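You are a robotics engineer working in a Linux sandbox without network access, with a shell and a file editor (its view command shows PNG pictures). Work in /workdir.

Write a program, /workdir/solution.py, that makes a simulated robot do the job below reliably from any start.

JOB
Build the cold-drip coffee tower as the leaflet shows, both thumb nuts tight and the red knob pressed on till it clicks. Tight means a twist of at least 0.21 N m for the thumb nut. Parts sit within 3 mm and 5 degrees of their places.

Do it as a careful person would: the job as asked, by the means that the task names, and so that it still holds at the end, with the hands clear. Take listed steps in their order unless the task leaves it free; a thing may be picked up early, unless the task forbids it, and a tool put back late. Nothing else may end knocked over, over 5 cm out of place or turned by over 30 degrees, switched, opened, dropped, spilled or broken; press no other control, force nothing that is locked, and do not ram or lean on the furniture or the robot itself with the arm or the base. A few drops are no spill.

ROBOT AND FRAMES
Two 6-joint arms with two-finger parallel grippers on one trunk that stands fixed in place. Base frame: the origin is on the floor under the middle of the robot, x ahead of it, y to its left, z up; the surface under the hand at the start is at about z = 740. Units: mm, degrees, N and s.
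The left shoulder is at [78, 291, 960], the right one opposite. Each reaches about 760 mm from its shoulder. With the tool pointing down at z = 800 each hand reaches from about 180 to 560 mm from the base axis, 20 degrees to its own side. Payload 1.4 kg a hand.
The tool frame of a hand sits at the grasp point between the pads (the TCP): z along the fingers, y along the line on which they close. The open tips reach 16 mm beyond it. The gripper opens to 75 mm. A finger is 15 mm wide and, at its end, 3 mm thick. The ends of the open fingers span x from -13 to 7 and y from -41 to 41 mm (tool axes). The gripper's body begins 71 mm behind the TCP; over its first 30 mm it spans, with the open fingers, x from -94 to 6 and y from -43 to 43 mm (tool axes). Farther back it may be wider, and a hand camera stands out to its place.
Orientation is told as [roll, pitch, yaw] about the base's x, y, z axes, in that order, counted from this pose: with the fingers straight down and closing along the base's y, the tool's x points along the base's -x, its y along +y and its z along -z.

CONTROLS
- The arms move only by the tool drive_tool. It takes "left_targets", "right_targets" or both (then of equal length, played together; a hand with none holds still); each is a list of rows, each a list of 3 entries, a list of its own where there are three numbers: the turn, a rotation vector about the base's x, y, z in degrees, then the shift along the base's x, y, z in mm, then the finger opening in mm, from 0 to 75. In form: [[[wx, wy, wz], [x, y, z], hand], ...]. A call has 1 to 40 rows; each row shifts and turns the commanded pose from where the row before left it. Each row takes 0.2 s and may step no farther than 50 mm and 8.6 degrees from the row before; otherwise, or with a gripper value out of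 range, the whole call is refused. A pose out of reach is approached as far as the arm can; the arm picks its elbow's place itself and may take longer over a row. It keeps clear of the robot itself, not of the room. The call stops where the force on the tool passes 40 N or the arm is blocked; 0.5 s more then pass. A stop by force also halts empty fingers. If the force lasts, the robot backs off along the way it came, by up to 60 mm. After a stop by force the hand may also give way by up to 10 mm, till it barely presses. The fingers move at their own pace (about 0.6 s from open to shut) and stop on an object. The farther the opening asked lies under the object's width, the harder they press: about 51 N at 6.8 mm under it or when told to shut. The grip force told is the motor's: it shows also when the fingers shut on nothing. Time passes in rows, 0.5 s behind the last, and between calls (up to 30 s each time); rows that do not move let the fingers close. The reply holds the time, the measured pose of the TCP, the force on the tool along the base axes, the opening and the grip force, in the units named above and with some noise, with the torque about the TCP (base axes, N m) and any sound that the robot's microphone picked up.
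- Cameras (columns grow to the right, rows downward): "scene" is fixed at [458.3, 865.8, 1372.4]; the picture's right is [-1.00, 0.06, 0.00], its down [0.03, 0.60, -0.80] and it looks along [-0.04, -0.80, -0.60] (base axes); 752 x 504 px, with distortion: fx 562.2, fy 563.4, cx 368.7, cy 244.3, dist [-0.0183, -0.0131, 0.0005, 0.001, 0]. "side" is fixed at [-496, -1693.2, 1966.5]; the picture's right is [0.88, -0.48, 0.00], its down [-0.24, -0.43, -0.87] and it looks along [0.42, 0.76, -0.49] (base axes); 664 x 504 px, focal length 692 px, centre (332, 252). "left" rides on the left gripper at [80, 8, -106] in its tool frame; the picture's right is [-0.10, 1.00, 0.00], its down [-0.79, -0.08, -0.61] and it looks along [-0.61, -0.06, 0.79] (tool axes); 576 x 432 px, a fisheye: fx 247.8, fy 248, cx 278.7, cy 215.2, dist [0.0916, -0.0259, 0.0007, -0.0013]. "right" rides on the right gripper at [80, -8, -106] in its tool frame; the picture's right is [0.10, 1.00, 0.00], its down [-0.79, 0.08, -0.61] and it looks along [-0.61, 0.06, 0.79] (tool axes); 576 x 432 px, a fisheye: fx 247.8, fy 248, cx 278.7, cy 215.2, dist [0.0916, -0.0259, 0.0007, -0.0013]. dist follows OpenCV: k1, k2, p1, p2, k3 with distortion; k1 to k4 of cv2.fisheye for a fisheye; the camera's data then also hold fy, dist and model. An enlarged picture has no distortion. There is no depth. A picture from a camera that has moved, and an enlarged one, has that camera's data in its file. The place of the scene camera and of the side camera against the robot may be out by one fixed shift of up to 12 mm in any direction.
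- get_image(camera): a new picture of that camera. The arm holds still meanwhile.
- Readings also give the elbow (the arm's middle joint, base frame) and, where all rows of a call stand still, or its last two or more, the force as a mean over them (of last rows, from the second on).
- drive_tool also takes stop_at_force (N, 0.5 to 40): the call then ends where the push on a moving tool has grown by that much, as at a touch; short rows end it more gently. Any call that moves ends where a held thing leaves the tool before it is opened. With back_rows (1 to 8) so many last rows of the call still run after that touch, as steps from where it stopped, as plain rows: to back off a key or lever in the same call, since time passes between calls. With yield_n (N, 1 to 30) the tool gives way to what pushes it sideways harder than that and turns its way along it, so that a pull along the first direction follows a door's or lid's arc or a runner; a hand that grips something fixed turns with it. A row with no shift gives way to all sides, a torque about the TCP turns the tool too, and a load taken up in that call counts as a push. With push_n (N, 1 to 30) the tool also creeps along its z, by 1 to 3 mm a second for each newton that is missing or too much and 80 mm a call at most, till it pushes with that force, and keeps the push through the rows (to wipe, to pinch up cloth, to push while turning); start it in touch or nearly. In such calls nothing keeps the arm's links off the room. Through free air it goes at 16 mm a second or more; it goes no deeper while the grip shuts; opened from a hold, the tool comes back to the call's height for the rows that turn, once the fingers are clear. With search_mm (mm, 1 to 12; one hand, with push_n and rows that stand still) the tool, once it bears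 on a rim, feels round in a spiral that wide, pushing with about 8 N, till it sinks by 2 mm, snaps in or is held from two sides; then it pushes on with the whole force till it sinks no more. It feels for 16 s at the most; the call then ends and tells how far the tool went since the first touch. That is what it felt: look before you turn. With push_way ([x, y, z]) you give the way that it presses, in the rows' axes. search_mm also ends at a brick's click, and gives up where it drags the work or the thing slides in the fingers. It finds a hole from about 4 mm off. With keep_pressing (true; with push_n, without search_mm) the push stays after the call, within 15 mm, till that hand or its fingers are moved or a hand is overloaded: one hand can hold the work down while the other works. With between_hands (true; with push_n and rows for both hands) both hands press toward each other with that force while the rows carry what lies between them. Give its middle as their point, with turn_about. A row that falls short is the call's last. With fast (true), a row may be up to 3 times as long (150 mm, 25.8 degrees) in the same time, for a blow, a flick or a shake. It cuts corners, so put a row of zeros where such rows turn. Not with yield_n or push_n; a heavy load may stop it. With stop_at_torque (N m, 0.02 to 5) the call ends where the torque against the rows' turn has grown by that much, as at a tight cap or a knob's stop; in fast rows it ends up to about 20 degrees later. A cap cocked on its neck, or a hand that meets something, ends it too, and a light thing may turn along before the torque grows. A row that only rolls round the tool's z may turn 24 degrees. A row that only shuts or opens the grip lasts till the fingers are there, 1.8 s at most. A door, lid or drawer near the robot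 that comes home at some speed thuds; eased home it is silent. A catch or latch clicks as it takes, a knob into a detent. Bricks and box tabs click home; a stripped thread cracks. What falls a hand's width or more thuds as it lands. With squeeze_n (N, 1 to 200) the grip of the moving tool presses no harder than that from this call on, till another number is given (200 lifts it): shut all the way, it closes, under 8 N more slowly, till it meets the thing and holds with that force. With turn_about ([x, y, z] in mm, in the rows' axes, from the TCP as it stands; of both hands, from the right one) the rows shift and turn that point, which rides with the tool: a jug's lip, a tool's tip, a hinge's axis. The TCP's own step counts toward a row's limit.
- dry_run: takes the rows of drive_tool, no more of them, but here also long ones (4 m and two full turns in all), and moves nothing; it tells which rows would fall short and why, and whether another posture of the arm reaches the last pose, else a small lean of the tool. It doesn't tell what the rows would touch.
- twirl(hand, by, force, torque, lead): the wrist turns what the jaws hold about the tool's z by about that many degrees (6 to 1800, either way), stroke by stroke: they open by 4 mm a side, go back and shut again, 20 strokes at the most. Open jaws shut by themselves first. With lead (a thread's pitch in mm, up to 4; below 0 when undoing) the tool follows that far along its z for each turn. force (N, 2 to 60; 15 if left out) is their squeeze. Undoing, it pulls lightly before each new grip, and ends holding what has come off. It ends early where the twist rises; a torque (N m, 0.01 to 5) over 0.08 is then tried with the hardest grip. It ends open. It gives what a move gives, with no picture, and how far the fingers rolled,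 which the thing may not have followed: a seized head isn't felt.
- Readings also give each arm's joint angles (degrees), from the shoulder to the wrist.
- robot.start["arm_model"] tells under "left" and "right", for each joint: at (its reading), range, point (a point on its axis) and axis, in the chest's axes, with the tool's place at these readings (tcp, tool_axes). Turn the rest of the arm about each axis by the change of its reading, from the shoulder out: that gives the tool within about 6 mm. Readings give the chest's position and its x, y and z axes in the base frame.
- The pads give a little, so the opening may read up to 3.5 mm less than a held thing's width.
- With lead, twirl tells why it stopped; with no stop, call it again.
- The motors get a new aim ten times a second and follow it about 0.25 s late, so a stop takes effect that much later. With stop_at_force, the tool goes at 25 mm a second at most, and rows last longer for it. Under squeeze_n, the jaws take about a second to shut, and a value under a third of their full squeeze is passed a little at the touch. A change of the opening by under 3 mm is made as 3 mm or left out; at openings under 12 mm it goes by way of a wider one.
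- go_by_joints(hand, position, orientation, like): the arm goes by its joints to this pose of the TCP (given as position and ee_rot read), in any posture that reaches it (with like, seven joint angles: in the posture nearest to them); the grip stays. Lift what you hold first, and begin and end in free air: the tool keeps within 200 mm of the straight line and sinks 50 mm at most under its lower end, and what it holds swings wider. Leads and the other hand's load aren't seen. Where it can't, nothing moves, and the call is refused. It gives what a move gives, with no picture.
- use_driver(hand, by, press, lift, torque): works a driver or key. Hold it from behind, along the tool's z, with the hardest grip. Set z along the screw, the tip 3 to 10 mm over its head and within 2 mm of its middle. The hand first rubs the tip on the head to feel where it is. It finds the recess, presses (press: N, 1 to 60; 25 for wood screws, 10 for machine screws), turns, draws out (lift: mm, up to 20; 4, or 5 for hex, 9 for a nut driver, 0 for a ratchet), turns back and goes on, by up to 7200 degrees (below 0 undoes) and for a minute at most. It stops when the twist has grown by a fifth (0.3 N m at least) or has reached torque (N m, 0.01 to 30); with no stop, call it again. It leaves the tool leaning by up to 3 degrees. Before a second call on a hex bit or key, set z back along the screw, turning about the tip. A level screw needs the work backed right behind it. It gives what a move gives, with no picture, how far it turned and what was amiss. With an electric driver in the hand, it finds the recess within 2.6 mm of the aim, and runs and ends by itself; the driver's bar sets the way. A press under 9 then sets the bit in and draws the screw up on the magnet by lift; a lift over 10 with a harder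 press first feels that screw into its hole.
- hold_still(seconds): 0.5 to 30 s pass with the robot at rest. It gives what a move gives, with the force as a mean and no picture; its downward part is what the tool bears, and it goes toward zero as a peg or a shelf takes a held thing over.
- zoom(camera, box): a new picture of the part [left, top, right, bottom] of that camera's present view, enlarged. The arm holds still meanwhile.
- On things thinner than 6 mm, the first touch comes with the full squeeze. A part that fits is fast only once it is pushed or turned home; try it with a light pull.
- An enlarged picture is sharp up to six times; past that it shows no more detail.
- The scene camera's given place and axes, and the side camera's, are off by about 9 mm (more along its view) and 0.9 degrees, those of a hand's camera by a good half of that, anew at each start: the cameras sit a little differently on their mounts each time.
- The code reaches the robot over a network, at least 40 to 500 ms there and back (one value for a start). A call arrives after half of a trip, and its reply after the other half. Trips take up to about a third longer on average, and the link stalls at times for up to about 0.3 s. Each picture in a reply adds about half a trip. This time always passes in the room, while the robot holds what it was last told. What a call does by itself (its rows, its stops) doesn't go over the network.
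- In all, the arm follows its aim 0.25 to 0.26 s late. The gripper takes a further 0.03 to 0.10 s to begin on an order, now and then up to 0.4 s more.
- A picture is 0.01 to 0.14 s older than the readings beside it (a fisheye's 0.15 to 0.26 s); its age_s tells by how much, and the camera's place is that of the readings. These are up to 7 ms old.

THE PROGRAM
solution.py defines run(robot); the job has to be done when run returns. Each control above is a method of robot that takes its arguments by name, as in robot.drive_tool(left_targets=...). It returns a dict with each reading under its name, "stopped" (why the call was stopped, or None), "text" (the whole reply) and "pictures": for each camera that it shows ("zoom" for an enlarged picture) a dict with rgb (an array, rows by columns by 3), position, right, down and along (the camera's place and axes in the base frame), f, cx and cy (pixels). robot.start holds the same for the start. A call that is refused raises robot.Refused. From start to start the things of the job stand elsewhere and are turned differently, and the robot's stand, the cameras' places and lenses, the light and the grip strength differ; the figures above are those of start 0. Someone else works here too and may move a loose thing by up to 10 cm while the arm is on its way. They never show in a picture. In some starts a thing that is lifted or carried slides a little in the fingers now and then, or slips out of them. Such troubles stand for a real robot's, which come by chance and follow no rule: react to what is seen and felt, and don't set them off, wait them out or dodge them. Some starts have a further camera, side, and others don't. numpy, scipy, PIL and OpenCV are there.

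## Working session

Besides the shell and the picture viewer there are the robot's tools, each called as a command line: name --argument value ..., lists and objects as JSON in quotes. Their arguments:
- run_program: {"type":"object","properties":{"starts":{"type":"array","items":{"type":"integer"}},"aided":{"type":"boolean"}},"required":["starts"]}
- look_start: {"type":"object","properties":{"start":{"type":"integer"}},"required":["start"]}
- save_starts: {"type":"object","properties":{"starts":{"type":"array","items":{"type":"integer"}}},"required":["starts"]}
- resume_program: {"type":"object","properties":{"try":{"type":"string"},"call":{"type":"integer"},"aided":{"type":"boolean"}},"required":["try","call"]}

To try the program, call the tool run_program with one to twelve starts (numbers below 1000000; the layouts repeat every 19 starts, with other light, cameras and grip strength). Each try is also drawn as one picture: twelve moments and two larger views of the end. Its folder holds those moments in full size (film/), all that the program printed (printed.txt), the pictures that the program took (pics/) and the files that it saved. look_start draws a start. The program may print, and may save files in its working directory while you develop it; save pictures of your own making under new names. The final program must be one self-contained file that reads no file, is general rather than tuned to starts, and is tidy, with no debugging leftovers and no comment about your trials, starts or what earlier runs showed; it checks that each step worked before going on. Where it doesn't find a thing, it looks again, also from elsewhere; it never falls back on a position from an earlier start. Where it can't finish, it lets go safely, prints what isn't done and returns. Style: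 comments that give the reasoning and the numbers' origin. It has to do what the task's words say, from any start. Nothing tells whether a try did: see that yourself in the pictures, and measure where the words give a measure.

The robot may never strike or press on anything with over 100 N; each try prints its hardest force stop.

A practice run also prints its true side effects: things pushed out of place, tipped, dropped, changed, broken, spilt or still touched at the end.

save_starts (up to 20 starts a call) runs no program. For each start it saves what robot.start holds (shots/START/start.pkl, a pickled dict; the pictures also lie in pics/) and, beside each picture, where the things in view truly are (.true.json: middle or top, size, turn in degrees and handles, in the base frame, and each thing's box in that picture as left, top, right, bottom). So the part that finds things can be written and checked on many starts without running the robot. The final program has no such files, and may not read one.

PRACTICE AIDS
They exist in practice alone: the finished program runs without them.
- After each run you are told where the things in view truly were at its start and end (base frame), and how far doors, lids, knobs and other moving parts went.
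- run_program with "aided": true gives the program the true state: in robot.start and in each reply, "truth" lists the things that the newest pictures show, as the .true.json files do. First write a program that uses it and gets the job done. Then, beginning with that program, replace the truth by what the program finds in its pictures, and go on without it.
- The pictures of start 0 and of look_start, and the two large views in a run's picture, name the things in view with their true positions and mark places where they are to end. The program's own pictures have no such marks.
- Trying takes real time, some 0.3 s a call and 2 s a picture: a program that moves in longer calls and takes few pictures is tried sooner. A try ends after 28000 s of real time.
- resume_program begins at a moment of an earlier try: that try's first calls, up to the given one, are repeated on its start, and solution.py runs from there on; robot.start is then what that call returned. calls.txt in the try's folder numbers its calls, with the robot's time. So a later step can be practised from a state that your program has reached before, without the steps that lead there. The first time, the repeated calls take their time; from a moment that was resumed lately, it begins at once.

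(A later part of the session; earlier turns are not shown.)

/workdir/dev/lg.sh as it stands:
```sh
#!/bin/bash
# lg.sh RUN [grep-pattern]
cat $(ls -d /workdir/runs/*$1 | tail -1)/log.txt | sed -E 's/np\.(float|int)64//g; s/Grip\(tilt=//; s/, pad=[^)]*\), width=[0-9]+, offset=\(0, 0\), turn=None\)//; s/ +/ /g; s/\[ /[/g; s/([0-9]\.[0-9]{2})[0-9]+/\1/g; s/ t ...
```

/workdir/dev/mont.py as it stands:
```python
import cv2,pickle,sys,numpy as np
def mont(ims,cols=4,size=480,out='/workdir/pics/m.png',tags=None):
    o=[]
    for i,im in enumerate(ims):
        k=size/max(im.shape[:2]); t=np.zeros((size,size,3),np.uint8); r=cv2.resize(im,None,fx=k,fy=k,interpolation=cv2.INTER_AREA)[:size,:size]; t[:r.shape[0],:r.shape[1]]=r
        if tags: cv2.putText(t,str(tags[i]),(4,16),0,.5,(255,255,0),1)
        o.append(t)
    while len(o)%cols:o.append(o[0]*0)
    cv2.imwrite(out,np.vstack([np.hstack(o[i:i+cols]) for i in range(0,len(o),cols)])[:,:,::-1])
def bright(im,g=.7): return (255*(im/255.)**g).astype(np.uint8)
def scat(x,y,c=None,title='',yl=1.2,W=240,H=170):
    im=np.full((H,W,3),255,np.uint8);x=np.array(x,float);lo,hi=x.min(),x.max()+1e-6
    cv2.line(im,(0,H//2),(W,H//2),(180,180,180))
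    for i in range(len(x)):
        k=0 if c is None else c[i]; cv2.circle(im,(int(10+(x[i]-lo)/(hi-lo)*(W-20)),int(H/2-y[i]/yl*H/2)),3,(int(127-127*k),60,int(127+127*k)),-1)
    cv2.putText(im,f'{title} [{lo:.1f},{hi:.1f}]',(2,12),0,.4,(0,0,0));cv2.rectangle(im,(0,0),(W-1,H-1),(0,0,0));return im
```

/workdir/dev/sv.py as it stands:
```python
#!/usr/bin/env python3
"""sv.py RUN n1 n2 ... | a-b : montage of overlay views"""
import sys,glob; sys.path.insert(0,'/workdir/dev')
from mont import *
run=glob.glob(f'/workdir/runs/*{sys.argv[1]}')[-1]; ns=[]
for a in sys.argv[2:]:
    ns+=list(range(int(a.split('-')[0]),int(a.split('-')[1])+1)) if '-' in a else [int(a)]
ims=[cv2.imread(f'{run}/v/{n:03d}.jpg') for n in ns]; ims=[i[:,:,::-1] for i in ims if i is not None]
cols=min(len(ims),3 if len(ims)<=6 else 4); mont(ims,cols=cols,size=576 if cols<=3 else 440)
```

```bash
cd /workdir; ls runs/037_start15 | head -20; sed -n 190,200p runs/037_start15/calls.txt | cut -c1-300; cat dev/src/50_arm.py; for s in 31 3 4 5 13 16 17 27 14 15; do W=170 dev/lg.sh 037_start$s 'moved' | head -1;  W=270 dev/lg.sh 037_start$s 'DONE' | head -1 | sed 's/.*base//'; done
```

```text
calls.txt
cp
film
film.png
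log.txt
pics
printed.txt
solution.py
v
190 291.3 s drive_tool
191 291.4 s zoom
192 291.6 s zoom
193 293.0 s drive_tool
194 294.2 s drive_tool
195 297.6 s drive_tool
196 300.2 s drive_tool
197 301.6 s drive_tool
198 303.4 s drive_tool
199 303.6 s zoom
200 303.9 s zoom
# ---------------------------------------------------------------------------
# The arms
# ---------------------------------------------------------------------------

class Arm:
    """One arm. Its methods take and give true poses; only read and aim are as the motors tell.

    The true joint angles differ from the read ones by an offset, a part that grows with
    the angle (sag), and play that changes as the joint moves; and the arm's foot sits
    shifted and leaning. The belief holds all four.
    """

    MIDDLE = np.array([0, 10, 100, 40, 0, 0])               # angles of a usual working posture
    SAG = np.array([0, 0.25, 0, -0.25, -0.4, 0])            # degrees per radian that gravity adds, as measured
    PLAY = np.array([0.15, 0.15, 0.15, 0.3, 0.3, 0.3])      # what the other errors leave unexplained

    def __init__(self, cell, side):
        start, belief = cell.robot.start, cell.belief
        self.cell, self.side, self.sign = cell, side, 1 if side == "left" else -1
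        self.chain = Chain(start["arm_model"][side], start["chest position"])
        self.offset, self.sag = belief.add([0.8, 1, 0.8, 2.5, 2.5, 3.5]), belief.add([0.25] * 6)
        self.play, self.mount = belief.add(self.PLAY), belief.add([9, 4, 2.5, 0.4, 1.2])
        self.angles = self.chain.angles(self.chain.start)[0]
        self.note(start)
        self.aim, self.opening, self.held, self.grip = self.read, OPEN, None, None
        self.camera = Camera(self, start["pictures"][side])
        self.fingers = Frame(belief)
        self.fingers.put(self, np.eye(4), [0.1, 0.1, 0.1, 0.05, 0.05, 0.05])

    def note(self, reply):
        roll, pitch, yaw = reply[self.side + "_ee_rot"]
        R = rot((0, 0, yaw)) @ rot((0, pitch, 0)) @ rot((roll, 0, 0)) @ DOWN
        self.note_pose(pose(reply[self.side + "_position"], R))
        self.width, self.twist = reply[self.side + "_grip_width"], reply[self.side + "_torque"][2]
        self.force = np.array(reply.get(self.side + "_mean force", reply[self.side + "_contact_force"]))

    def note_pose(self, read):
        angles = self.chain.angles(read)[0]
        self.cell.belief.fade(self.play, np.exp(-np.abs(angles - self.angles) / 15), self.PLAY)
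        self.read, self.angles = read, angles

    def error(self, angles, mean):
        return mean[self.offset] + mean[self.play] + (self.SAG + mean[self.sag]) * np.radians(angles - self.MIDDLE)

    def footing(self, mean):
        """Where the mount's errors carry the arm as a whole."""
        return nudged(pose(self.chain.foot), np.r_[mean[self.mount], 0]) @ pose(-self.chain.foot)

    def tool(self, angles, mean=None):
        mean = self.cell.belief.mean if mean is None else mean
        return self.footing(mean) @ self.chain.tool(angles + self.error(angles, mean))

    def pose(self, mean=None):
        return self.tool(self.angles, mean)

    def slots(self):
        return np.r_[self.offset, self.sag, self.play, self.mount]

    def doubt(self, shift, turn):
        """The tool may be off by more than its play explains: the shift by the arm, the turn by the wrist."""
        self.cell.belief.loosen(self.play, np.repeat([shift / 8, turn / 2], 3))

    def holds(self):
        """Whether the jaws stand at the width of the gripped part; the pads give by up to 3.5 mm."""
        return -5 < self.width - self.grip.width < 2.5

    def placing(self, place, heading):
        """The tool pose, at this heading, that holds the held part upright at the place. A slab takes its turn too."""
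        hand = inverse(self.held.relative())
        turn = heading - np.degrees(np.arctan2(-hand[0, 1], hand[1, 1]))
        if self.held.shape.slab:
            turn += wrapped(yaw_of(place) - turn, 180)
        return pose(place[:3, 3], rot((0, 0, turn))) @ hand

    def solve(self, T):
        """The angles, as they would be read, that bring the tool truly to T."""
        mean = self.cell.belief.mean
        true = self.chain.angles(inverse(self.footing(mean)) @ T)[0]
        return true - self.error(true - self.error(true, mean), mean)

    def leeway(self, angles):
        """Degrees to the nearest joint limit. Under 15 degrees of bend the elbow counts as stretched."""
        return min((angles - self.chain.low).min(), (self.chain.high - angles).min(), angles[2] - 15)

    def rows(self, path):
        """Rows that take the aim through these read poses."""
        rows = []
        for T in path:
            turn, shift = rotvec(T[:3, :3] @ self.aim[:3, :3].T), T[:3, 3] - self.aim[:3, 3]
            rows.append([turn.tolist(), shift.tolist(), float(self.opening)])
            self.aim = T
        return rows

    def line(self, T, step=25):
        """Read poses on the straight way from the aim to the true pose T."""
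        return between(self.aim, self.chain.tool(self.solve(T)), step, 6)

    def go(self, T, step=25, rest=2, **options):
        return self.cell.drive({self: self.line(T, step)}, rest, **options)

    def trust(self):
        """Count further moves from where the tool is, which takes out the soft joints' droop."""
        self.aim = self.read

    def settle(self, T, within=1.5, tries=3):
        """Bring the tool to T in free air. Friction leaves each try about a millimetre off."""
        for _ in range(tries):
            distance, angle = gap(self.pose(), T)
            if distance < within and angle < within:
                return
            self.trust()
            self.go(T)

    def nudge(self, shift, point=None, **options):
        """Shift a point that rides with the tool by the first three joints alone.

        The wrist sticks over its first 0.6 degrees, which would spoil a small move by 2 mm.
        """
        point = np.zeros(3) if point is None else carry(inverse(self.pose()), point)
        angles, steps = self.chain.angles(self.aim)[0], np.eye(6)[:3]
        slopes = [carry(self.chain.tool(angles + step), point) - carry(self.aim, point) for step in 0.01 * steps]
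        angles += 0.01 * np.linalg.solve(np.transpose(slopes), shift) @ steps
        return self.cell.drive({self: between(self.aim, self.chain.tool(angles), 3, 6)}, **options)

    def jaws(self, opening, **options):
        self.opening = opening
        return self.cell.drive({self: [self.aim]}, 2, **options)

    def vantage(self, target, heading, dip, distance):
        """The tool pose from which the hand's camera looks at the target along this heading and dip.

        The sight line runs 18 degrees off the tool's z, clear of the fingertips at 33.
        """
        R = attitude(heading, 72 - dip)
        eye = target - distance * rot((0, 0, heading)) @ rot((0, dip, 0))[:, 0]
        return pose(eye - R @ self.camera.relative()[:3, 3], R)

    def bearing(self, point):
        """The heading along which the arm reaches straight out to the point."""
        return np.degrees(np.arctan2(*(point[:2] - self.chain.foot[:2])[::-1]))

    def balls(self, T=None, opening=None):
        """Hand and links as the other arm has to avoid them, with a margin for both arms' errors."""
        T = self.pose() if T is None else T
        hand = hand_balls(self.opening if opening is None else opening)
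        return np.vstack([carry_balls(T, hand), self.chain.balls(self.chain.angles(T)[0])]) + (0, 0, 0, 12)


[109 r235] moved [array([300.26, 69. ]), array([293.8 , -63.06])] [7.8, 7.8]
 [([306.0, 1.0, 852.0], -96.0, 0)]
[73 r163] moved [array([291.17, 69.15]), array([297.5 , -61.69])] [7.8, 7.8]
 [([292.0, -1.0, 852.0], -89.0, 0)]
[93 r279] moved [array([299.09, 63.11]), array([293.89, -60.76])] [8.1, 7.8]
 [([292.0, -1.0, 852.0], 86.0, 0)]
[56 r151] moved [array([292.61, 62.54]), array([296.59, -63.05])] [8.0, 8.0]
 [([292.0, -1.0, 852.0], 93.0, 0)]
[114 r317] moved [array([296.23, 68.64]), array([295.17, -59.49])] [8.0, 7.8]
 [([294.0, 2.0, 852.0], 84.0, 0)]
[119 r278] moved [array([293.37, 60. ]), array([298.25, -65.47])] [7.9, 7.7]
 [([287.0, -4.0, 852.0], -87.0, 0)]
[121 r374] moved [array([291.68, 65.99]), array([295.72, -62.79])] [7.9, 7.9]
 [([284.0, 2.0, 852.0], -92.0, 0)]
[75 r354] moved [array([290.17, 58.1 ]), array([301.97, -68.77])] [7.7, 8.6]
 [([294.0, -4.0, 852.0], -90.0, 0)]
[76 r347] moved [array([300.32, 65.43]), array([291.31, -56.74])] [8.0, 7.7]
 [([285.0, -6.0, 852.0], -89.0, 0)]
[112 r408] moved [array([292.33, 62.41]), array([294.9 , -61.45])] [8.1, 7.8]
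```

```bash
cd /workdir; cat dev/src/60_room.py
```

```text
# ---------------------------------------------------------------------------
# Keeping clear. The controller guards only the robot itself, so every move is
# checked against the things on the table.
# ---------------------------------------------------------------------------

class Room:
    """What one arm has to keep clear of, as things stand now."""

    def __init__(self, arm, ignore=(), alone=False):
        self.arm, cell = arm, arm.cell
        self.hulls = cell.fixtures
        things = [body for body in cell.things() if body not in ignore and body.parent is not arm]
        balls = [body.balls() for body in things] + [np.array([(0, 0, 0, 0)])]
        if not alone:
            balls.append(cell.other(arm).balls())
        self.balls = np.vstack(balls)

    def clearance(self, T, opening=None, load=None):
        """The least gap between the arm at T and anything else; load gives balls in tool axes."""
        opening = self.arm.opening if opening is None else opening
        links = self.arm.chain.balls(self.arm.chain.angles(T)[0])
        near = carry_balls(inverse(T), np.vstack([self.balls, links[:4]]))
        near = near[np.linalg.norm(near[:, :3] - (0, 0, -50), axis=1) < 220 + near[:, 3]]
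        gaps = [hand_gap(opening, near), ball_gap(links[2:], self.balls)]
        own = hand_balls(opening)
        if load is not None:
            gaps.append(ball_gap(load, near))
            own = np.vstack([own, load])
        own = np.vstack([carry_balls(T, own), links[5:]])
        gaps += [(hull.distance(own[:, :3]) - own[:, 3]).min() for hull in self.hulls]
        return min(*gaps, (own[:, 2] - own[:, 3]).min() - TABLE)

    def rate(self, poses, opening=None, load=None):
        """The least clearance over these poses, or minus infinity if the arm cannot reach one."""
        if any(self.arm.leeway(self.arm.solve(T)) < 4 for T in poses):
            return -np.inf
        return min(self.clearance(T, opening, load) for T in poses)

    def route(self, goal, margin):
        """Joint angles from here to the goal's, found on a road map that is checked only where used."""
        arm = self.arm
        load = arm.held.balls(arm.held.relative()) if arm.held else None
        ends = np.array([arm.angles, goal])
        weight = np.array([6, 5, 5, 4, 3, 2])       # about the mm that a degree of each joint moves the hand

        def spare(angles):
            """Clearance beyond what is asked, which is less than the margin only near a tight end."""
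            away = np.maximum(np.linalg.norm((ends - angles) * weight, axis=1) - 100, 0)
            asked = np.min(tight + 0.2 * away, initial=margin)
            return self.clearance(arm.tool(angles), load=load) - asked

        def free(a, b):
            count = int(np.linalg.norm((b - a) * weight) / (0.8 * margin)) + 2
            return all(spare(angles) > 0 for angles in chance.permutation(np.linspace(a, b, count)))

        tight = np.array([self.clearance(arm.tool(angles), load=load) - 1.5 for angles in ends])
        chance = arm.cell.chance
        nodes, checked = list(ends), {}
        lifts = [arm.solve(shifted(T, way * length)) for T in map(arm.tool, ends)
                 for way in (np.array([0, 0, 1]), -T[:3, 2]) for length in (40, 90, 160, 230)]
        for count in (0, 0, 60, 200):
            guesses = [ends[0] + chance.random() * (ends[1] - ends[0]) + chance.normal((0, -12, 0, 0, 0, 0), 20)
                       for _ in range(count)] or lifts * bool(checked)
            nodes += [angles for angles in guesses if arm.leeway(angles) > 4 and spare(angles) > 0]
            cost = cdist(np.array(nodes) * weight, np.array(nodes) * weight) + 40
            for _ in range(80):
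                for (i, j), passable in checked.items():
                    cost[i, j] = cost[j, i] = cost[i, j] if passable else np.inf
                length, before = dijkstra(cost, indices=1, return_predecessors=True)
                if np.isinf(length[0]):
                    break
                way = [0]
                while way[-1] != 1:
                    way.append(before[way[-1]])
                for i, j in itertools.pairwise(way):
                    if (i, j) not in checked:
                        checked[i, j] = free(nodes[i], nodes[j])
                    if not checked[i, j]:
                        break
                else:
                    return [nodes[i] for i in way]
        return None


def ball_gap(these, those):
    return (cdist(these[:, :3], those[:, :3]) - these[:, 3:] - those[:, 3]).min(initial=60)


# ---------------------------------------------------------------------------
# The robot as a whole
# ---------------------------------------------------------------------------

class Cell:
    """The robot with its cameras, and what is known of the things round it."""

    def __init__(self, robot):
        self.robot, self.belief = robot, Belief()
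        self.arms = [Arm(self, "left"), Arm(self, "right")]
        self.bounds = self.site = None
        self.sounds, self.chance = [], np.random.default_rng(0)
        self.bodies = {name: Body(self.belief, name) for name in ("leaflet", "rack", "base", *STEPS)}
        # The robot's platform, mast and arm columns, with most of the 20 mm that its controller keeps from them.
        self.fixtures = [Hull(rectangle(-120, 177, -450, 450, 760, 870)), Hull(rectangle(-100, 0, -50, 50, 850, 1600))]
        self.fixtures += [Hull(np.vstack([ring(65, z) for z in (850, 1020)]) + (60, y, 0)) for y in (-300, 300)]

    def other(self, arm):
        return self.arms[arm is self.arms[0]]

    def things(self):
        """The bodies whose place is known."""
        return [body for body in self.bodies.values() if not body.lost]

    def rename(self, body, name):
        """Swap the names of two equal parts."""
        twin = self.bodies[name]
        twin.name, body.name = body.name, name
        self.bodies.update({twin.name: twin, name: body})

    def tower(self):
        """The base and the parts that are on it."""
        return [body for body in self.things() if body.root() is self.bodies["base"]]

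    def on_top(self, points, margin=0):
        """Which points (x, y) lie on this job's part of the work top, by a margin."""
        near, foot, right, left = self.bounds
        x, y = points[..., 0], points[..., 1]
        far = np.where(y > left - 520 + margin, foot + 195, foot)
        return np.min([x - near, far - x, y - right, left - y], axis=0) > margin

    def call(self, control, **arguments):
        try:
            reply = getattr(self.robot, control)(**arguments)
        except self.robot.Refused as refusal:
            raise Trouble(f"{control} was refused: {refusal}") from refusal
        self.sounds.append(str(reply.get("heard", "")))
        return reply

    def drive(self, paths, rest=2, **options):
        """Take arms along lists of read poses. The wrist needs two still rows to come to rest."""
        count = max(map(len, paths.values())) + rest
        for first in range(0, count, 40):
            steps = range(first, min(first + 40, count))
            targets = {arm.side + "_targets": arm.rows([path[min(i, len(path) - 1)] for i in steps])
                       for arm, path in paths.items()}
            reply = self.call("drive_tool", **targets, **options)
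            for arm in self.arms:
                arm.note(reply)
            if reply["stopped"]:
                for arm in paths:
                    arm.trust()
                break
        for arm in self.arms:
            if arm.held and not arm.holds():
                body, arm.held = arm.held, None
                log('SLIP', body.name, body.pose()[:3, 3], arm.width)
                body.lose()
                raise Trouble(f"the {body.kind} slipped out of the fingers")
        return reply

    def travel(self, arm, T, margin=18):
        """Take the arm to T round everything in the way. Returns False if there is no such way.

        The tool trails its aim and cuts corners by about a third of a row, so rows are twice the margin.
        """
        route = Room(arm).route(arm.solve(T), margin)
        if route is None:
            return False
        arm.trust()
        path, last = [arm.aim], arm.chain.tool(route[-1])
        for a, b in itertools.pairwise(route):
            fine = [arm.chain.tool(angles) for angles in np.linspace(a, b, int(np.abs(b - a).max()) + 2)]
            for here, following in itertools.pairwise(fine):
                # Rows are short near both ends, where things are close and the tool must not swing out.
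                pace = np.clip(min(gap(end, following)[0] for end in (path[0], last)) / 100, 0.35, 1)
                if (np.array(gap(path[-1], following)) > (min(36 * pace, 2 * margin), min(7.5, margin / 2))).any():
                    path.append(here)
            path.append(fine[-1])
        reply = self.drive({arm: path[1:]}, rest=3)
        if reply["stopped"]:
            raise Trouble(f"the {arm.side} arm was stopped on its way: {reply['stopped']}")
        return True

    def picture(self, arm, box=None):
        """A new view by the arm's camera: its whole picture, or a part of it enlarged."""
        if box is None:
            picture = self.call("get_image", camera=arm.side)["pictures"][arm.side]
        else:
            picture = self.call("zoom", camera=arm.side, box=box)["pictures"]["zoom"]
        arm.note_pose(camera_pose(picture) @ inverse(arm.camera.rest))
        return View(arm.camera, picture, {each: each.read for each in self.arms})

    def closeup(self, arm, points):
        box = arm.camera.box(points)
        return self.picture(arm, box) if box else None

    def recall(self, reads):
        """Think of the arms as standing where they did for an earlier view."""
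        for arm, read in reads.items():
            arm.note_pose(read)

    def hidden(self, points, eye, owner, but=None, fingers=True):
        """Which points something hides from the owner's camera. Solids are swollen, as their places are unsure."""
        solids = [(body.shape, body.pose(), 0.8) for body in self.things() if body is not but
                  and balls_hide(np.r_[body.middle(), body.shape.extent][None], points, eye).any()]
        solids.append((self.fixtures[0], np.eye(4), -10))
        hidden = np.zeros(len(points), bool)
        for arm in self.arms:
            T, foreign = arm.pose(), arm is not owner
            if (foreign or fingers) and balls_hide(np.r_[carry(T, (-20, 0, -80)), 150][None], points, eye).any():
                solids += [(hull, T @ pose((0, y, 0)), 1 + 2 * foreign) for hull, y in hand_solids(arm.width, foreign)]
            if foreign:
                hidden |= balls_hide(arm.chain.balls(arm.chain.angles(T)[0]), points, eye)
        for solid, T, swell in solids:
            back = inverse(T)
            hidden |= solid.hides(carry(back, points), carry(back, eye), swell)
        return hidden

    def compare(self, view, body, riders=()):
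        """Fit the body in the view, as one piece with its riders. Returns None if too little can show there."""
        def seen(mean):
            return inverse(view.camera.pose(mean)) @ body.pose(mean)

        self.recall(view.reads)
        T, owner, eye = seen(self.belief.mean), view.camera.parent, view.camera.pose()[:3, 3]
        nearest = min(np.linalg.norm(carry(T, point)) for point in ((0, 0, 0), (0, 0, body.shape.height)))
        step = np.clip(5 * nearest / view.lens.focal[0], 1, 4)      # points about 5 pixels apart
        edges = []
        for part in (body, *riders):
            points, ways = part.shape.edges(carry(inverse(part.pose()), eye), step)
            rest = inverse(body.pose()) @ part.pose()
            keep = view.lens.shows(carry(T @ rest, points))
            if keep.any() and part is not owner.fingers:
                keep[keep] = ~self.hidden(carry(part.pose(), points[keep]), eye, owner, part)
            edges.append((carry(rest, points), ways @ rest[:3, :3].T, keep))
        points, ways, keep = map(np.concatenate, zip(*edges))
        if keep.sum() < 15:
            return None
        slopes = self.belief.slopes(seen, np.union1d(view.camera.slots(), body.slots()))
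        return Fit(*view.fit(T, slopes @ self.belief.cov @ slopes.T, points[keep], ways[keep]), slopes, keep.mean(), keep.sum())

    def measure(self, view, body, least=0.6, most=5.0, riders=()):
        """Let the belief take the body's fit in the view, if that is good and credible. Returns its quality, or 0."""
        fit = self.compare(view, body, riders) if view else None
        if fit is None or fit.quality < least or fit.surprise > most:
            return 0
        self.belief.update(fit.slopes, fit.information, fit.pull)
        return fit.quality

    def remeasure(self, view, body, doubts, least, riders=()):
        """Measure a thing that may be well off its place, under one doubt after another. Returns whether it was seen.

        A true fit mostly has a quality over 0.75, so the search goes on till then, and the best fit is kept.
        A wide search also finds false fits more easily, so each further doubt has to earn 0.05 more.
        """
        belief = self.belief
        start = belief.mean.copy()
        best = (least, start, belief.cov.copy())
        for level, doubt in enumerate(doubts):
            doubt()
            wide = belief.cov.copy()
            quality = self.measure(view, body, 0.3, riders=riders)
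            if quality and level:       # the edges were drawn for the old place, so a second fit is truer
                belief.cov = wide.copy()
                quality = self.measure(view, body, 0.3, riders=riders)
            if quality - 0.05 * level > best[0]:
                best = (quality - 0.05 * level, belief.mean, belief.cov)
            belief.mean, belief.cov = start.copy(), wide
            if quality > 0.75:
                break
        belief.mean, belief.cov = best[1:]
        return best[0] > least


def balls_hide(balls, points, eye):
    way = eye - points
    toward = balls[:, None, :3] - points
    share = np.clip((toward * way).sum(axis=2) / (way * way).sum(axis=1), 0, 1)
    return (np.linalg.norm(toward - share[..., None] * way, axis=2) < balls[:, 3:]).any(axis=0)
```

```bash
cd /workdir; W=170 dev/lg.sh 037_start3 | awk '/CP shelf 1/{c++} c>=1' | head -150 | cut -c1-130
```

```text
[266 r508] CP shelf 1
[266 r508] plan shelf 1 15.6 left (25, tip=2.5, pad=(1.5, 0, 12), width=56, offset=(0, 0), turn=0), (-77.88), (-88.44))
[269 r514] v 98 L shelf 1 ok q0.91 s1.3 n395 d[1.7 3.3 0.1] [0.3 0.1 -0.2]
[272 r517] v 99 L shelf 1 ok q0.95 s1.0 n277 d[-0.4 0.5 0.2] [0.2 0.1 -0.1]
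[275 r520] take miss [-0.17 2.04 -8.34]
[276 r521] take miss [2.23 -0.53 -1.27]
[277 r522] take miss [0.73 -0.05 0.18]
[278 r523] closed 55.1 [-0.26 0.7 -0.1 -1.39 -0.52 0.56]
[282 r535] v 100 R base ok q0.91 s1.5 n334 d[0.3 -0.9 1.5] [-0.3 0.1 0.1]
[282 r536] v 100 R shelf 1 ok q0.96 s2.8 n318 d[1.9 -0.8 0.6] [-1.3 -0.2 0.3]
[283 r537] v 101 L base ok q0.75 s2.5 n326 d[-0.5 -3.5 1. ] [-0.6 0. 0.2]
[283 r537] v 101 L shelf 1 ok q0.94 s2.0 n253 d[0.3 -0.1 -0.8] [0. 0.2 -0.1]
[283 r537] inspect [-2.05 2.08 21.76] lean 1.2 yaw -0.2
[286 r541] v 102 R base ok q0.93 s0.3 n383 d[-0.1 -0.1 -0.1] [-0. 0. 0.1]
[286 r541] v 102 R shelf 1 ok q0.93 s1.3 n300 d[0.2 -0.5 -0.2] [-0.2 -0.1 0.2]
[287 r543] v 103 L base ok q0.78 s2.0 n308 d[-0.6 0.2 0.3] [-0.1 -0. -0.1]
[287 r543] v 103 L shelf 1 ok q0.91 s0.9 n219 d[-0.1 0. 0.1] [0. 0.1 -0. ]
[287 r543] inspect [2.78 -1.63 3.81] lean 0.3 yaw 0.2
[288 r544] centre [0.09 1.03 -1.66]
[289 r546] centre [-0.12 -0.18 -1.07]
[290 r548] down [-0.62 -1.8 -1.04] [-1.38 2.99 3.49]
[291 r549] v 104 R base ok q0.93 s0.3 n365 d[0. -0.1 -0.1] [0. 0. -0.]
[291 r549] v 104 R shelf 1 ok q0.93 s1.2 n300 d[0.1 -0.2 0.7] [-0.1 0.3 0.1]
[292 r551] v 105 L base ok q0.80 s1.6 n288 d[0.5 -0.2 0. ] [-0.1 -0.1 0. ]
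[292 r551] v 105 L shelf 1 ok q0.91 s1.1 n210 d[-0.2 0. -0.2] [0. 0.1 -0. ]
[292 r551] inspect [-0.22 -2.24 -0.14] lean 0.5 yaw -0.1
[294 r553] v 106 R base ok q0.92 s0.3 n387 d[0. -0.1 -0.1] [0. 0. 0.]
[294 r553] v 106 R shelf 1 ok q0.94 s1.7 n301 d[-0.3 -0. -1.3] [-0. -0.2 0. ]
[295 r555] v 107 L base ok q0.78 s1.5 n324 d[-0.6 -0.2 0.4] [-0.1 0. 0. ]
[295 r555] v 107 L shelf 1 ok q0.89 s1.7 n220 d[0.1 -0. 0.5] [0. 0.1 -0. ]
[295 r555] inspect [-0.37 -2.76 4.4 ] lean 0.5 yaw -0.2
[298 r558] v 108 R base ok q0.93 s0.5 n379 d[0. -0.2 -0.2] [-0. 0. -0.]
[298 r558] v 108 R shelf 1 ok q0.94 s0.7 n305 d[-0.1 -0. 0.4] [-0. 0.1 0. ]
[299 r560] v 109 L base ok q0.77 s1.9 n322 d[0.7 -0.9 -0.1] [-0. -0.1 0.1]
[299 r560] v 109 L shelf 1 ok q0.91 s1.2 n223 d[0.2 0. -0.2] [0. 0.1 -0. ]
[299 r560] inspect [-1.04 -1.84 7.25] lean 0.5 yaw -0.1
[300 r561] centre [-1.6 0.69 1.34]
[301 r562] centre [-1.25 1.18 0.85]
[302 r563] centre [-0.72 1.1 -1.6 ]
[303 r565] centre [0.33 -0.18 -0.33]
[304 r566] down [-0.17 -0.91 -1.73] [-2.23 4.17 9.72]
[305 r567] v 110 R base ok q0.92 s0.3 n363 d[-0.1 -0.1 -0.1] [0. 0. -0.]
[305 r567] v 110 R shelf 1 ok q0.94 s1.9 n301 d[-0. -0.1 1.5] [-0.1 0.7 0.1]
[306 r569] v 111 L base ok q0.77 s1.0 n270 d[0.4 -0.2 -0.3] [0. -0.1 0.1]
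[306 r569] v 111 L shelf 1 ok q0.91 s1.8 n211 d[0. 0. -0.7] [0. 0. -0.]
[306 r569] inspect [-0.17 -1.74 -0.23] lean 1.0 yaw 0.1
[308 r572] v 112 R base ok q0.91 s0.5 n372 d[0.1 -0. -0.1] [-0. 0. 0.]
[308 r572] v 112 R shelf 1 ok q0.95 s2.4 n306 d[-0.4 0.1 -1.9] [0. -0.2 0. ]
[309 r573] v 113 L base ok q0.78 s1.8 n283 d[-0.4 -0.7 0.5] [-0.1 0. 0. ]
[309 r573] v 113 L shelf 1 ok q0.84 s2.0 n215 d[0.2 -0. 0.7] [0. 0.1 -0. ]
[309 r573] inspect [-0.86 -1.52 1.34] lean 0.9 yaw 0.1
[311 r576] v 114 R base ok q0.93 s0.3 n374 d[-0.1 -0.2 -0.1] [-0. 0. 0.]
[311 r576] v 114 R shelf 1 ok q0.95 s0.5 n305 d[0.2 -0.1 0.2] [0. -0. 0.]
[312 r577] v 115 L base ok q0.79 s1.6 n290 d[-0.4 0.5 0.3] [-0. 0. -0.]
[312 r577] v 115 L shelf 1 ok q0.89 s0.7 n222 d[0.1 0. 0. ] [0. 0.1 -0. ]
[312 r577] inspect [0.64 -0.09 4.45] lean 0.2 yaw 0.1
[313 r578] centre [-0.19 2. 0.79]
[314 r579] centre [-0.24 0.98 0.67]
[315 r580] centre [-0.14 0.88 0.67]
[316 r581] centre [-0.49 -0.54 0.25]
[317 r582] centre [-0.58 -0.63 0.15]
[318 r585] down [2.29 -1.76 -1.84] [-1.36 2.69 8.66]
[319 r586] v 116 R base ok q0.92 s0.3 n372 d[-0.1 -0.1 -0.1] [0. 0. -0.]
[319 r586] v 116 R shelf 1 ok q0.93 s1.9 n295 d[-0.2 -0.2 1.6] [-0.1 0.3 0. ]
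[320 r588] v 117 L base ok q0.77 s1.1 n274 d[0.7 -0.2 -0.3] [0. -0.1 0. ]
[320 r588] v 117 L shelf 1 ok q0.95 s1.8 n210 d[0. 0. -0.6] [0. 0. -0.]
[320 r588] inspect [2.15 -2.66 -0.29] lean 0.4 yaw 0.2
[322 r592] v 118 R base ok q0.91 s0.4 n383 d[0.1 -0. -0.1] [0. 0. 0.1]
[322 r592] v 118 R shelf 1 ok q0.94 s1.8 n301 d[0.1 0.1 -1.5] [0. -0.1 0. ]
[323 r593] v 119 L base ok q0.78 s2.0 n282 d[-0.9 -0.1 0.5] [-0.1 0.1 0. ]
[323 r593] v 119 L shelf 1 ok q0.90 s2.0 n215 d[-0.1 -0. 0.6] [0. 0.1 -0. ]
[323 r593] inspect [0.74 -1.75 1.65] lean 0.3 yaw 0.0
[324 r594] centre [-0. -0.43 -0.28]
[325 r596] down [0.3 1.3 -1.81] [-1. 1.24 8.54]
[326 r597] v 120 R base ok q0.89 s0.3 n362 d[0. -0.1 -0. ] [-0. 0. -0.1]
[326 r597] v 120 R shelf 1 ok q0.93 s1.9 n303 d[-0.1 -0.1 1.5] [-0.1 0.2 0. ]
[327 r599] v 121 L base ok q0.75 s1.3 n265 d[0.3 -0.4 -0.2] [-0. -0. 0.2]
[327 r599] v 121 L shelf 1 ok q0.91 s2.3 n216 d[0.2 0. -0.7] [0. 0. -0.]
[327 r599] inspect [-0.1 0.77 -0.07] lean 0.5 yaw 0.1
[329 r602] v 122 R base ok q0.93 s0.4 n375 d[0.1 -0. -0.1] [-0. 0. 0.]
[329 r602] v 122 R shelf 1 ok q0.95 s1.4 n304 d[-0.1 -0. -1. ] [0. -0. 0.]
[330 r604] v 123 L base ok q0.79 s2.0 n270 d[-0.9 0.3 0.5] [-0.1 0.1 -0.1]
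[330 r604] v 123 L shelf 1 ok q0.90 s1.4 n223 d[-0. -0. 0.4] [0. 0.1 -0. ]
[330 r604] inspect [0.64 0.53 3.39] lean 0.3 yaw 0.2
[331 r605] centre [1.69 1.11 1.46]
[332 r606] centre [0.13 1.11 0.19]
[333 r607] centre [-0.06 0.81 0.08]
[334 r608] centre [-0.35 0.52 -0.02]
[335 r608] centre [-0.25 0.42 -0.12]
[336 r610] down [-0.68 -0.92 -1.42] [-2.31 4.42 7.35]
[337 r612] v 124 R base ok q0.92 s0.3 n362 d[-0. -0.2 -0.1] [-0. 0. -0.]
[337 r612] v 124 R shelf 1 ok q0.93 s2.0 n303 d[0.6 -0.2 1.5] [-0.1 0.4 0.1]
[338 r613] v 125 L base ok q0.77 s2.0 n259 d[0.6 1.1 -0.2] [0. -0.1 -0. ]
[338 r613] v 125 L shelf 1 ok q0.88 s1.8 n214 d[-0.5 0. -0.3] [0. 0. -0.]
[338 r613] inspect [0.11 -0.69 -0.29] lean 0.6 yaw 0.0
[340 r617] v 126 R base ok q0.91 s0.4 n384 d[0. -0.2 -0.1] [-0. 0. -0.]
[340 r617] v 126 R shelf 1 ok q0.95 s1.7 n300 d[0.2 0.1 -1.4] [0.1 -0.2 0. ]
[341 r619] v 127 L base ok q0.77 s1.7 n273 d[-1. -0.2 0.4] [-0.1 0.1 -0. ]
[341 r619] v 127 L shelf 1 ok q0.91 s1.3 n219 d[-0.1 -0. 0.4] [0. 0.1 -0. ]
[341 r619] inspect [0.22 -1.27 2.63] lean 0.7 yaw 0.0
[344 r623] v 128 R base ok q0.92 s0.4 n375 d[0. -0.2 -0.1] [-0. 0. 0.]
[344 r623] v 128 R shelf 1 ok q0.94 s0.5 n303 d[-0. -0.1 0.3] [-0. 0. 0.]
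[345 r625] v 129 L base ok q0.76 s1.2 n270 d[0.5 -0.5 -0. ] [-0. -0.1 0.2]
[345 r625] v 129 L shelf 1 ok q0.92 s0.5 n222 d[0. 0. -0.1] [0. 0. -0.]
[345 r625] inspect [-0.11 -0.79 4.72] lean 0.2 yaw -0.1
[346 r627] centre [-1.42 1.02 1.37]
[347 r629] centre [-0.88 0.65 -1.08]
[348 r630] centre [0.69 -0.54 0.49]
[349 r631] centre [-0.15 0.11 -0.3 ]
[350 r632] down [0.55 -0.74 -1.52] [-1.7 3.91 9.46]
[351 r634] v 130 R base ok q0.93 s0.3 n365 d[-0.1 -0.1 -0.1] [0. 0. -0.]
[351 r634] v 130 R shelf 1 ok q0.95 s1.8 n300 d[-0.2 -0.2 1.4] [-0.1 0.9 0.1]
[352 r635] v 131 L base ok q0.72 s1.8 n257 d[1.1 0. -0.4] [0.1 -0.2 -0. ]
[352 r635] v 131 L base ok q0.78 s2.1 n257 d[1.5 0.2 -1.1] [0.1 -0.6 -0.1]
[352 r635] v 131 L base ok q0.78 s2.3 n258 d[-1.2 -0.5 -1.2] [-0. -0.4 0.7]
[352 r635] v 131 L shelf 1 ok q0.91 s1.9 n213 d[0.2 0. -0.8] [0. -0.1 -0. ]
[352 r635] inspect [-0.1 2.24 1.33] lean 1.1 yaw -0.6
[354 r640] v 132 R base ok q0.91 s0.4 n377 d[0.2 -0. -0.1] [0. 0. 0.]
[354 r640] v 132 R shelf 1 BAD q0.95 s5.0 n302 d[-3.7 -0.5 -3.3] [0.1 -1. 0.2]
[354 r640] v 132 R shelf 1 ok q0.95 s1.5 n302 d[-4. -0.2 -3.3] [0.1 -1. 0.2]
[354 r640] v 132 R shelf 1 ok q0.94 s0.7 n319 d[0.2 -0.2 -0. ] [0. -0. 0.2]
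[355 r641] v 133 L base ok q0.69 s2.5 n312 d[-0. -1. 0.9] [-0.1 -0.1 0. ]
[355 r641] v 133 L base ok q0.69 s1.8 n312 d[0.5 -1.1 1.8] [-0.4 -0.4 -0.1]
[355 r641] v 133 L base ok q0.68 s0.6 n313 d[0.2 -0. 0.2] [0.1 -0.1 0. ]
[355 r641] v 133 L base ok q0.69 s1.4 n312 d[0.6 -1.1 1.8] [-0.3 -0.5 -0.1]
[355 r641] v 133 L base ok q0.63 s2.1 n306 d[4.9 0.2 2.9] [0.5 0.5 -1.1]
[355 r642] v 133 L base ok q0.62 s1.5 n312 d[4.5 -0.5 4.1] [0.4 1.1 -1.3]
[355 r642] v 133 L base ok q0.60 s0.5 n378 d[-0.3 -1. -0.3] [0.2 0.3 1.2]
[355 r642] v 133 L shelf 1 ok q0.71 s3.0 n223 d[0.1 -0.1 1.6] [0. 0.3 0. ]
[355 r642] v 133 L shelf 1 ok q0.93 s1.0 n223 d[4.3 -0.1 2.2] [0. 1.3 0. ]
[355 r642] v 133 L shelf 1 ok q0.92 s0.1 n229 d[0. -0. 0.] [0. -0. -0.]
[355 r642] inspect [0.65 2.63 3.01] lean 1.6 yaw -0.2
[358 r645] v 134 R base ok q0.93 s0.4 n371 d[-0. -0.1 -0.1] [-0. 0. 0.]
[358 r645] v 134 R shelf 1 ok q0.94 s4.0 n304 d[-3.3 -0.5 -1.2] [-0.1 -1. 0.1]
[359 r647] v 135 L base ok q0.72 s2.2 n312 d[-1.9 0.4 0.6] [-0. 0.2 -0.3]
[359 r647] v 135 L base ok q0.75 s2.4 n312 d[-1.8 0.4 0. ] [-0.1 -0.4 -0.4]
[359 r647] v 135 L base ok q0.76 s0.9 n299 d[0.1 -0.1 0. ] [0. -0.2 0.1]
[359 r647] v 135 L shelf 1 BAD q0.80 s5.3 n214 d[1.7 -0. -0. ] [0. 0.4 0. ]
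[359 r647] v 135 L shelf 1 ok q0.93 s0.5 n214 d[2.4 -0. 0.3] [0. 1. 0.]
[359 r647] v 135 L shelf 1 ok q0.92 s0.1 n219 d[0. 0. 0.] [0. 0. -0.]
[359 r647] inspect [0.75 -1.48 2.18] lean 0.5 yaw 0.3
[360 r649] centre [1.24 -1.61 -0.19]
[361 r650] centre [1.23 -1.54 0.27]
[362 r651] centre [0.37 0.01 0.29]
[363 r654] down [-0.4 0.95 -1.11] [-0.71 2.35 12.02]
[364 r656] v 136 R base ok q0.93 s0.3 n362 d[0. 0.1 -0.1] [0. 0. 0.]
[364 r656] v 136 R shelf 1 ok q0.93 s2.6 n303 d[-2.3 -0.4 0.8] [-0.1 0.6 0.1]
[365 r658] v 137 L base ok q0.76 s0.8 n274 d[-0.1 -0.3 -0.1] [-0. -0. 0.1]
[365 r658] v 137 L shelf 1 ok q0.84 s4.8 n213 d[1.3 0. -0.4] [0. 0.4 0. ]
[365 r658] inspect [-0.08 -1.37 -0.56] lean 0.1 yaw 0.4
```

```bash
cd /workdir; cat dev/q11.py; python3 dev/q11.py 037_start3 037_start14 2>&1 | tail -30; python3 dev/sv.py 037_start3 104 105 110 111
```

```text
import sys,pickle,glob,numpy as np
sys.path.insert(0,'dev')
from lib import *
np.set_printoptions(precision=1,suppress=True,linewidth=200)
TN={'long':'long','short':'short','shelf':'shelf','carafe':'carafe','cup':'cup','mesh':'mesh','disc':'disc','collar':'collar','reservoir':'water res','valve':'valve','lid':'lid','nut':'nut'}
res={}
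for d in sys.argv[1:]:
    for f in sorted(glob.glob(f'runs/{d}/v/*.pkl')):
        p=pickle.load(open(f,'rb'))
        if 'base' not in p['bodies']: continue
        B=p['bodies']['base']; tb=[x for x in p['truth'] if 'base' in x['name']]
        if not tb: continue
        for n,st in STEPS.items():
            k=n.split()[0]
            if n in p['bodies'] and k in TN:
                T=p['bodies'][n]; r=carry(inverse(B),T[:3,3]); g=st.gates[0][1] if k!='carafe' else 22
                if np.hypot(r[0]-st.x,r[1])<5 and g-4<r[2]<g+8 and r[2]>st.foot+2:
                    m=carry(T,(0,0,SHAPES[k].height/2)); t=[x for x in p['truth'] if TN[k] in x['name']]
                    if not t: continue
                    t=min(t,key=lambda x:np.linalg.norm(m-x['centre']))
                    e=(m-carry(B,(0,0,112)))-(np.array(t['centre'])-tb[0]['centre'])
                    if np.linalg.norm(e)<8: res.setdefault((d,n),[]).append(np.r_[e,wrapped(yaw_of(T)-yaw_of(B)-t['yaw']+tb[0]['yaw'],180) if k=='shelf' else 0])
for n in STEPS:
    print(f'{n:10s}',' '.join(f"{d[-2:]}:{np.mean(res[d,n],0)[:3+('shelf' in n)]}{len(res[d,n])}".replace('  ',' ').replace('[ ','[') for d in sys.argv[1:] if (d,n) in res))
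long 2     t3:[0.8 -0.  0.4]14 14:[-0.4 1.  0.4]6
long 1     t3:[1.3 0.1 0.9]3 14:[1. 0.6 5.3]4
carafe     t3:[2.3 1.3 -0.5]4 14:[1.6 1.1 0.2]2
shelf 1    t3:[2.9 2.4 1.1 -0.2]281 14:[3.9 2.5 -0.8 0. ]603
cup        t3:[-0.2 -0.6 1.4]2
mesh       t3:[-0.5 -0.2 0.4]2
short 2    t3:[0.8 0.8 1.6]2
short 1    t3:[0. -0.1 1.9]2
disc       t3:[0.3 -0.3 1.4]4
shelf 2    t3:[0.8 -0.2 1.4 -0.9]9
collar     t3:[0.7 -0.7 1.4]3
nut 1      t3:[0.1 0.2 1.4]8
nut 2      
reservoir  t3:[0.5 -0.9 1.5]4
valve      t3:[1.6 -0.2 0.8]2
lid        t3:[0.7 -0.5 1.7]8
knob       
```

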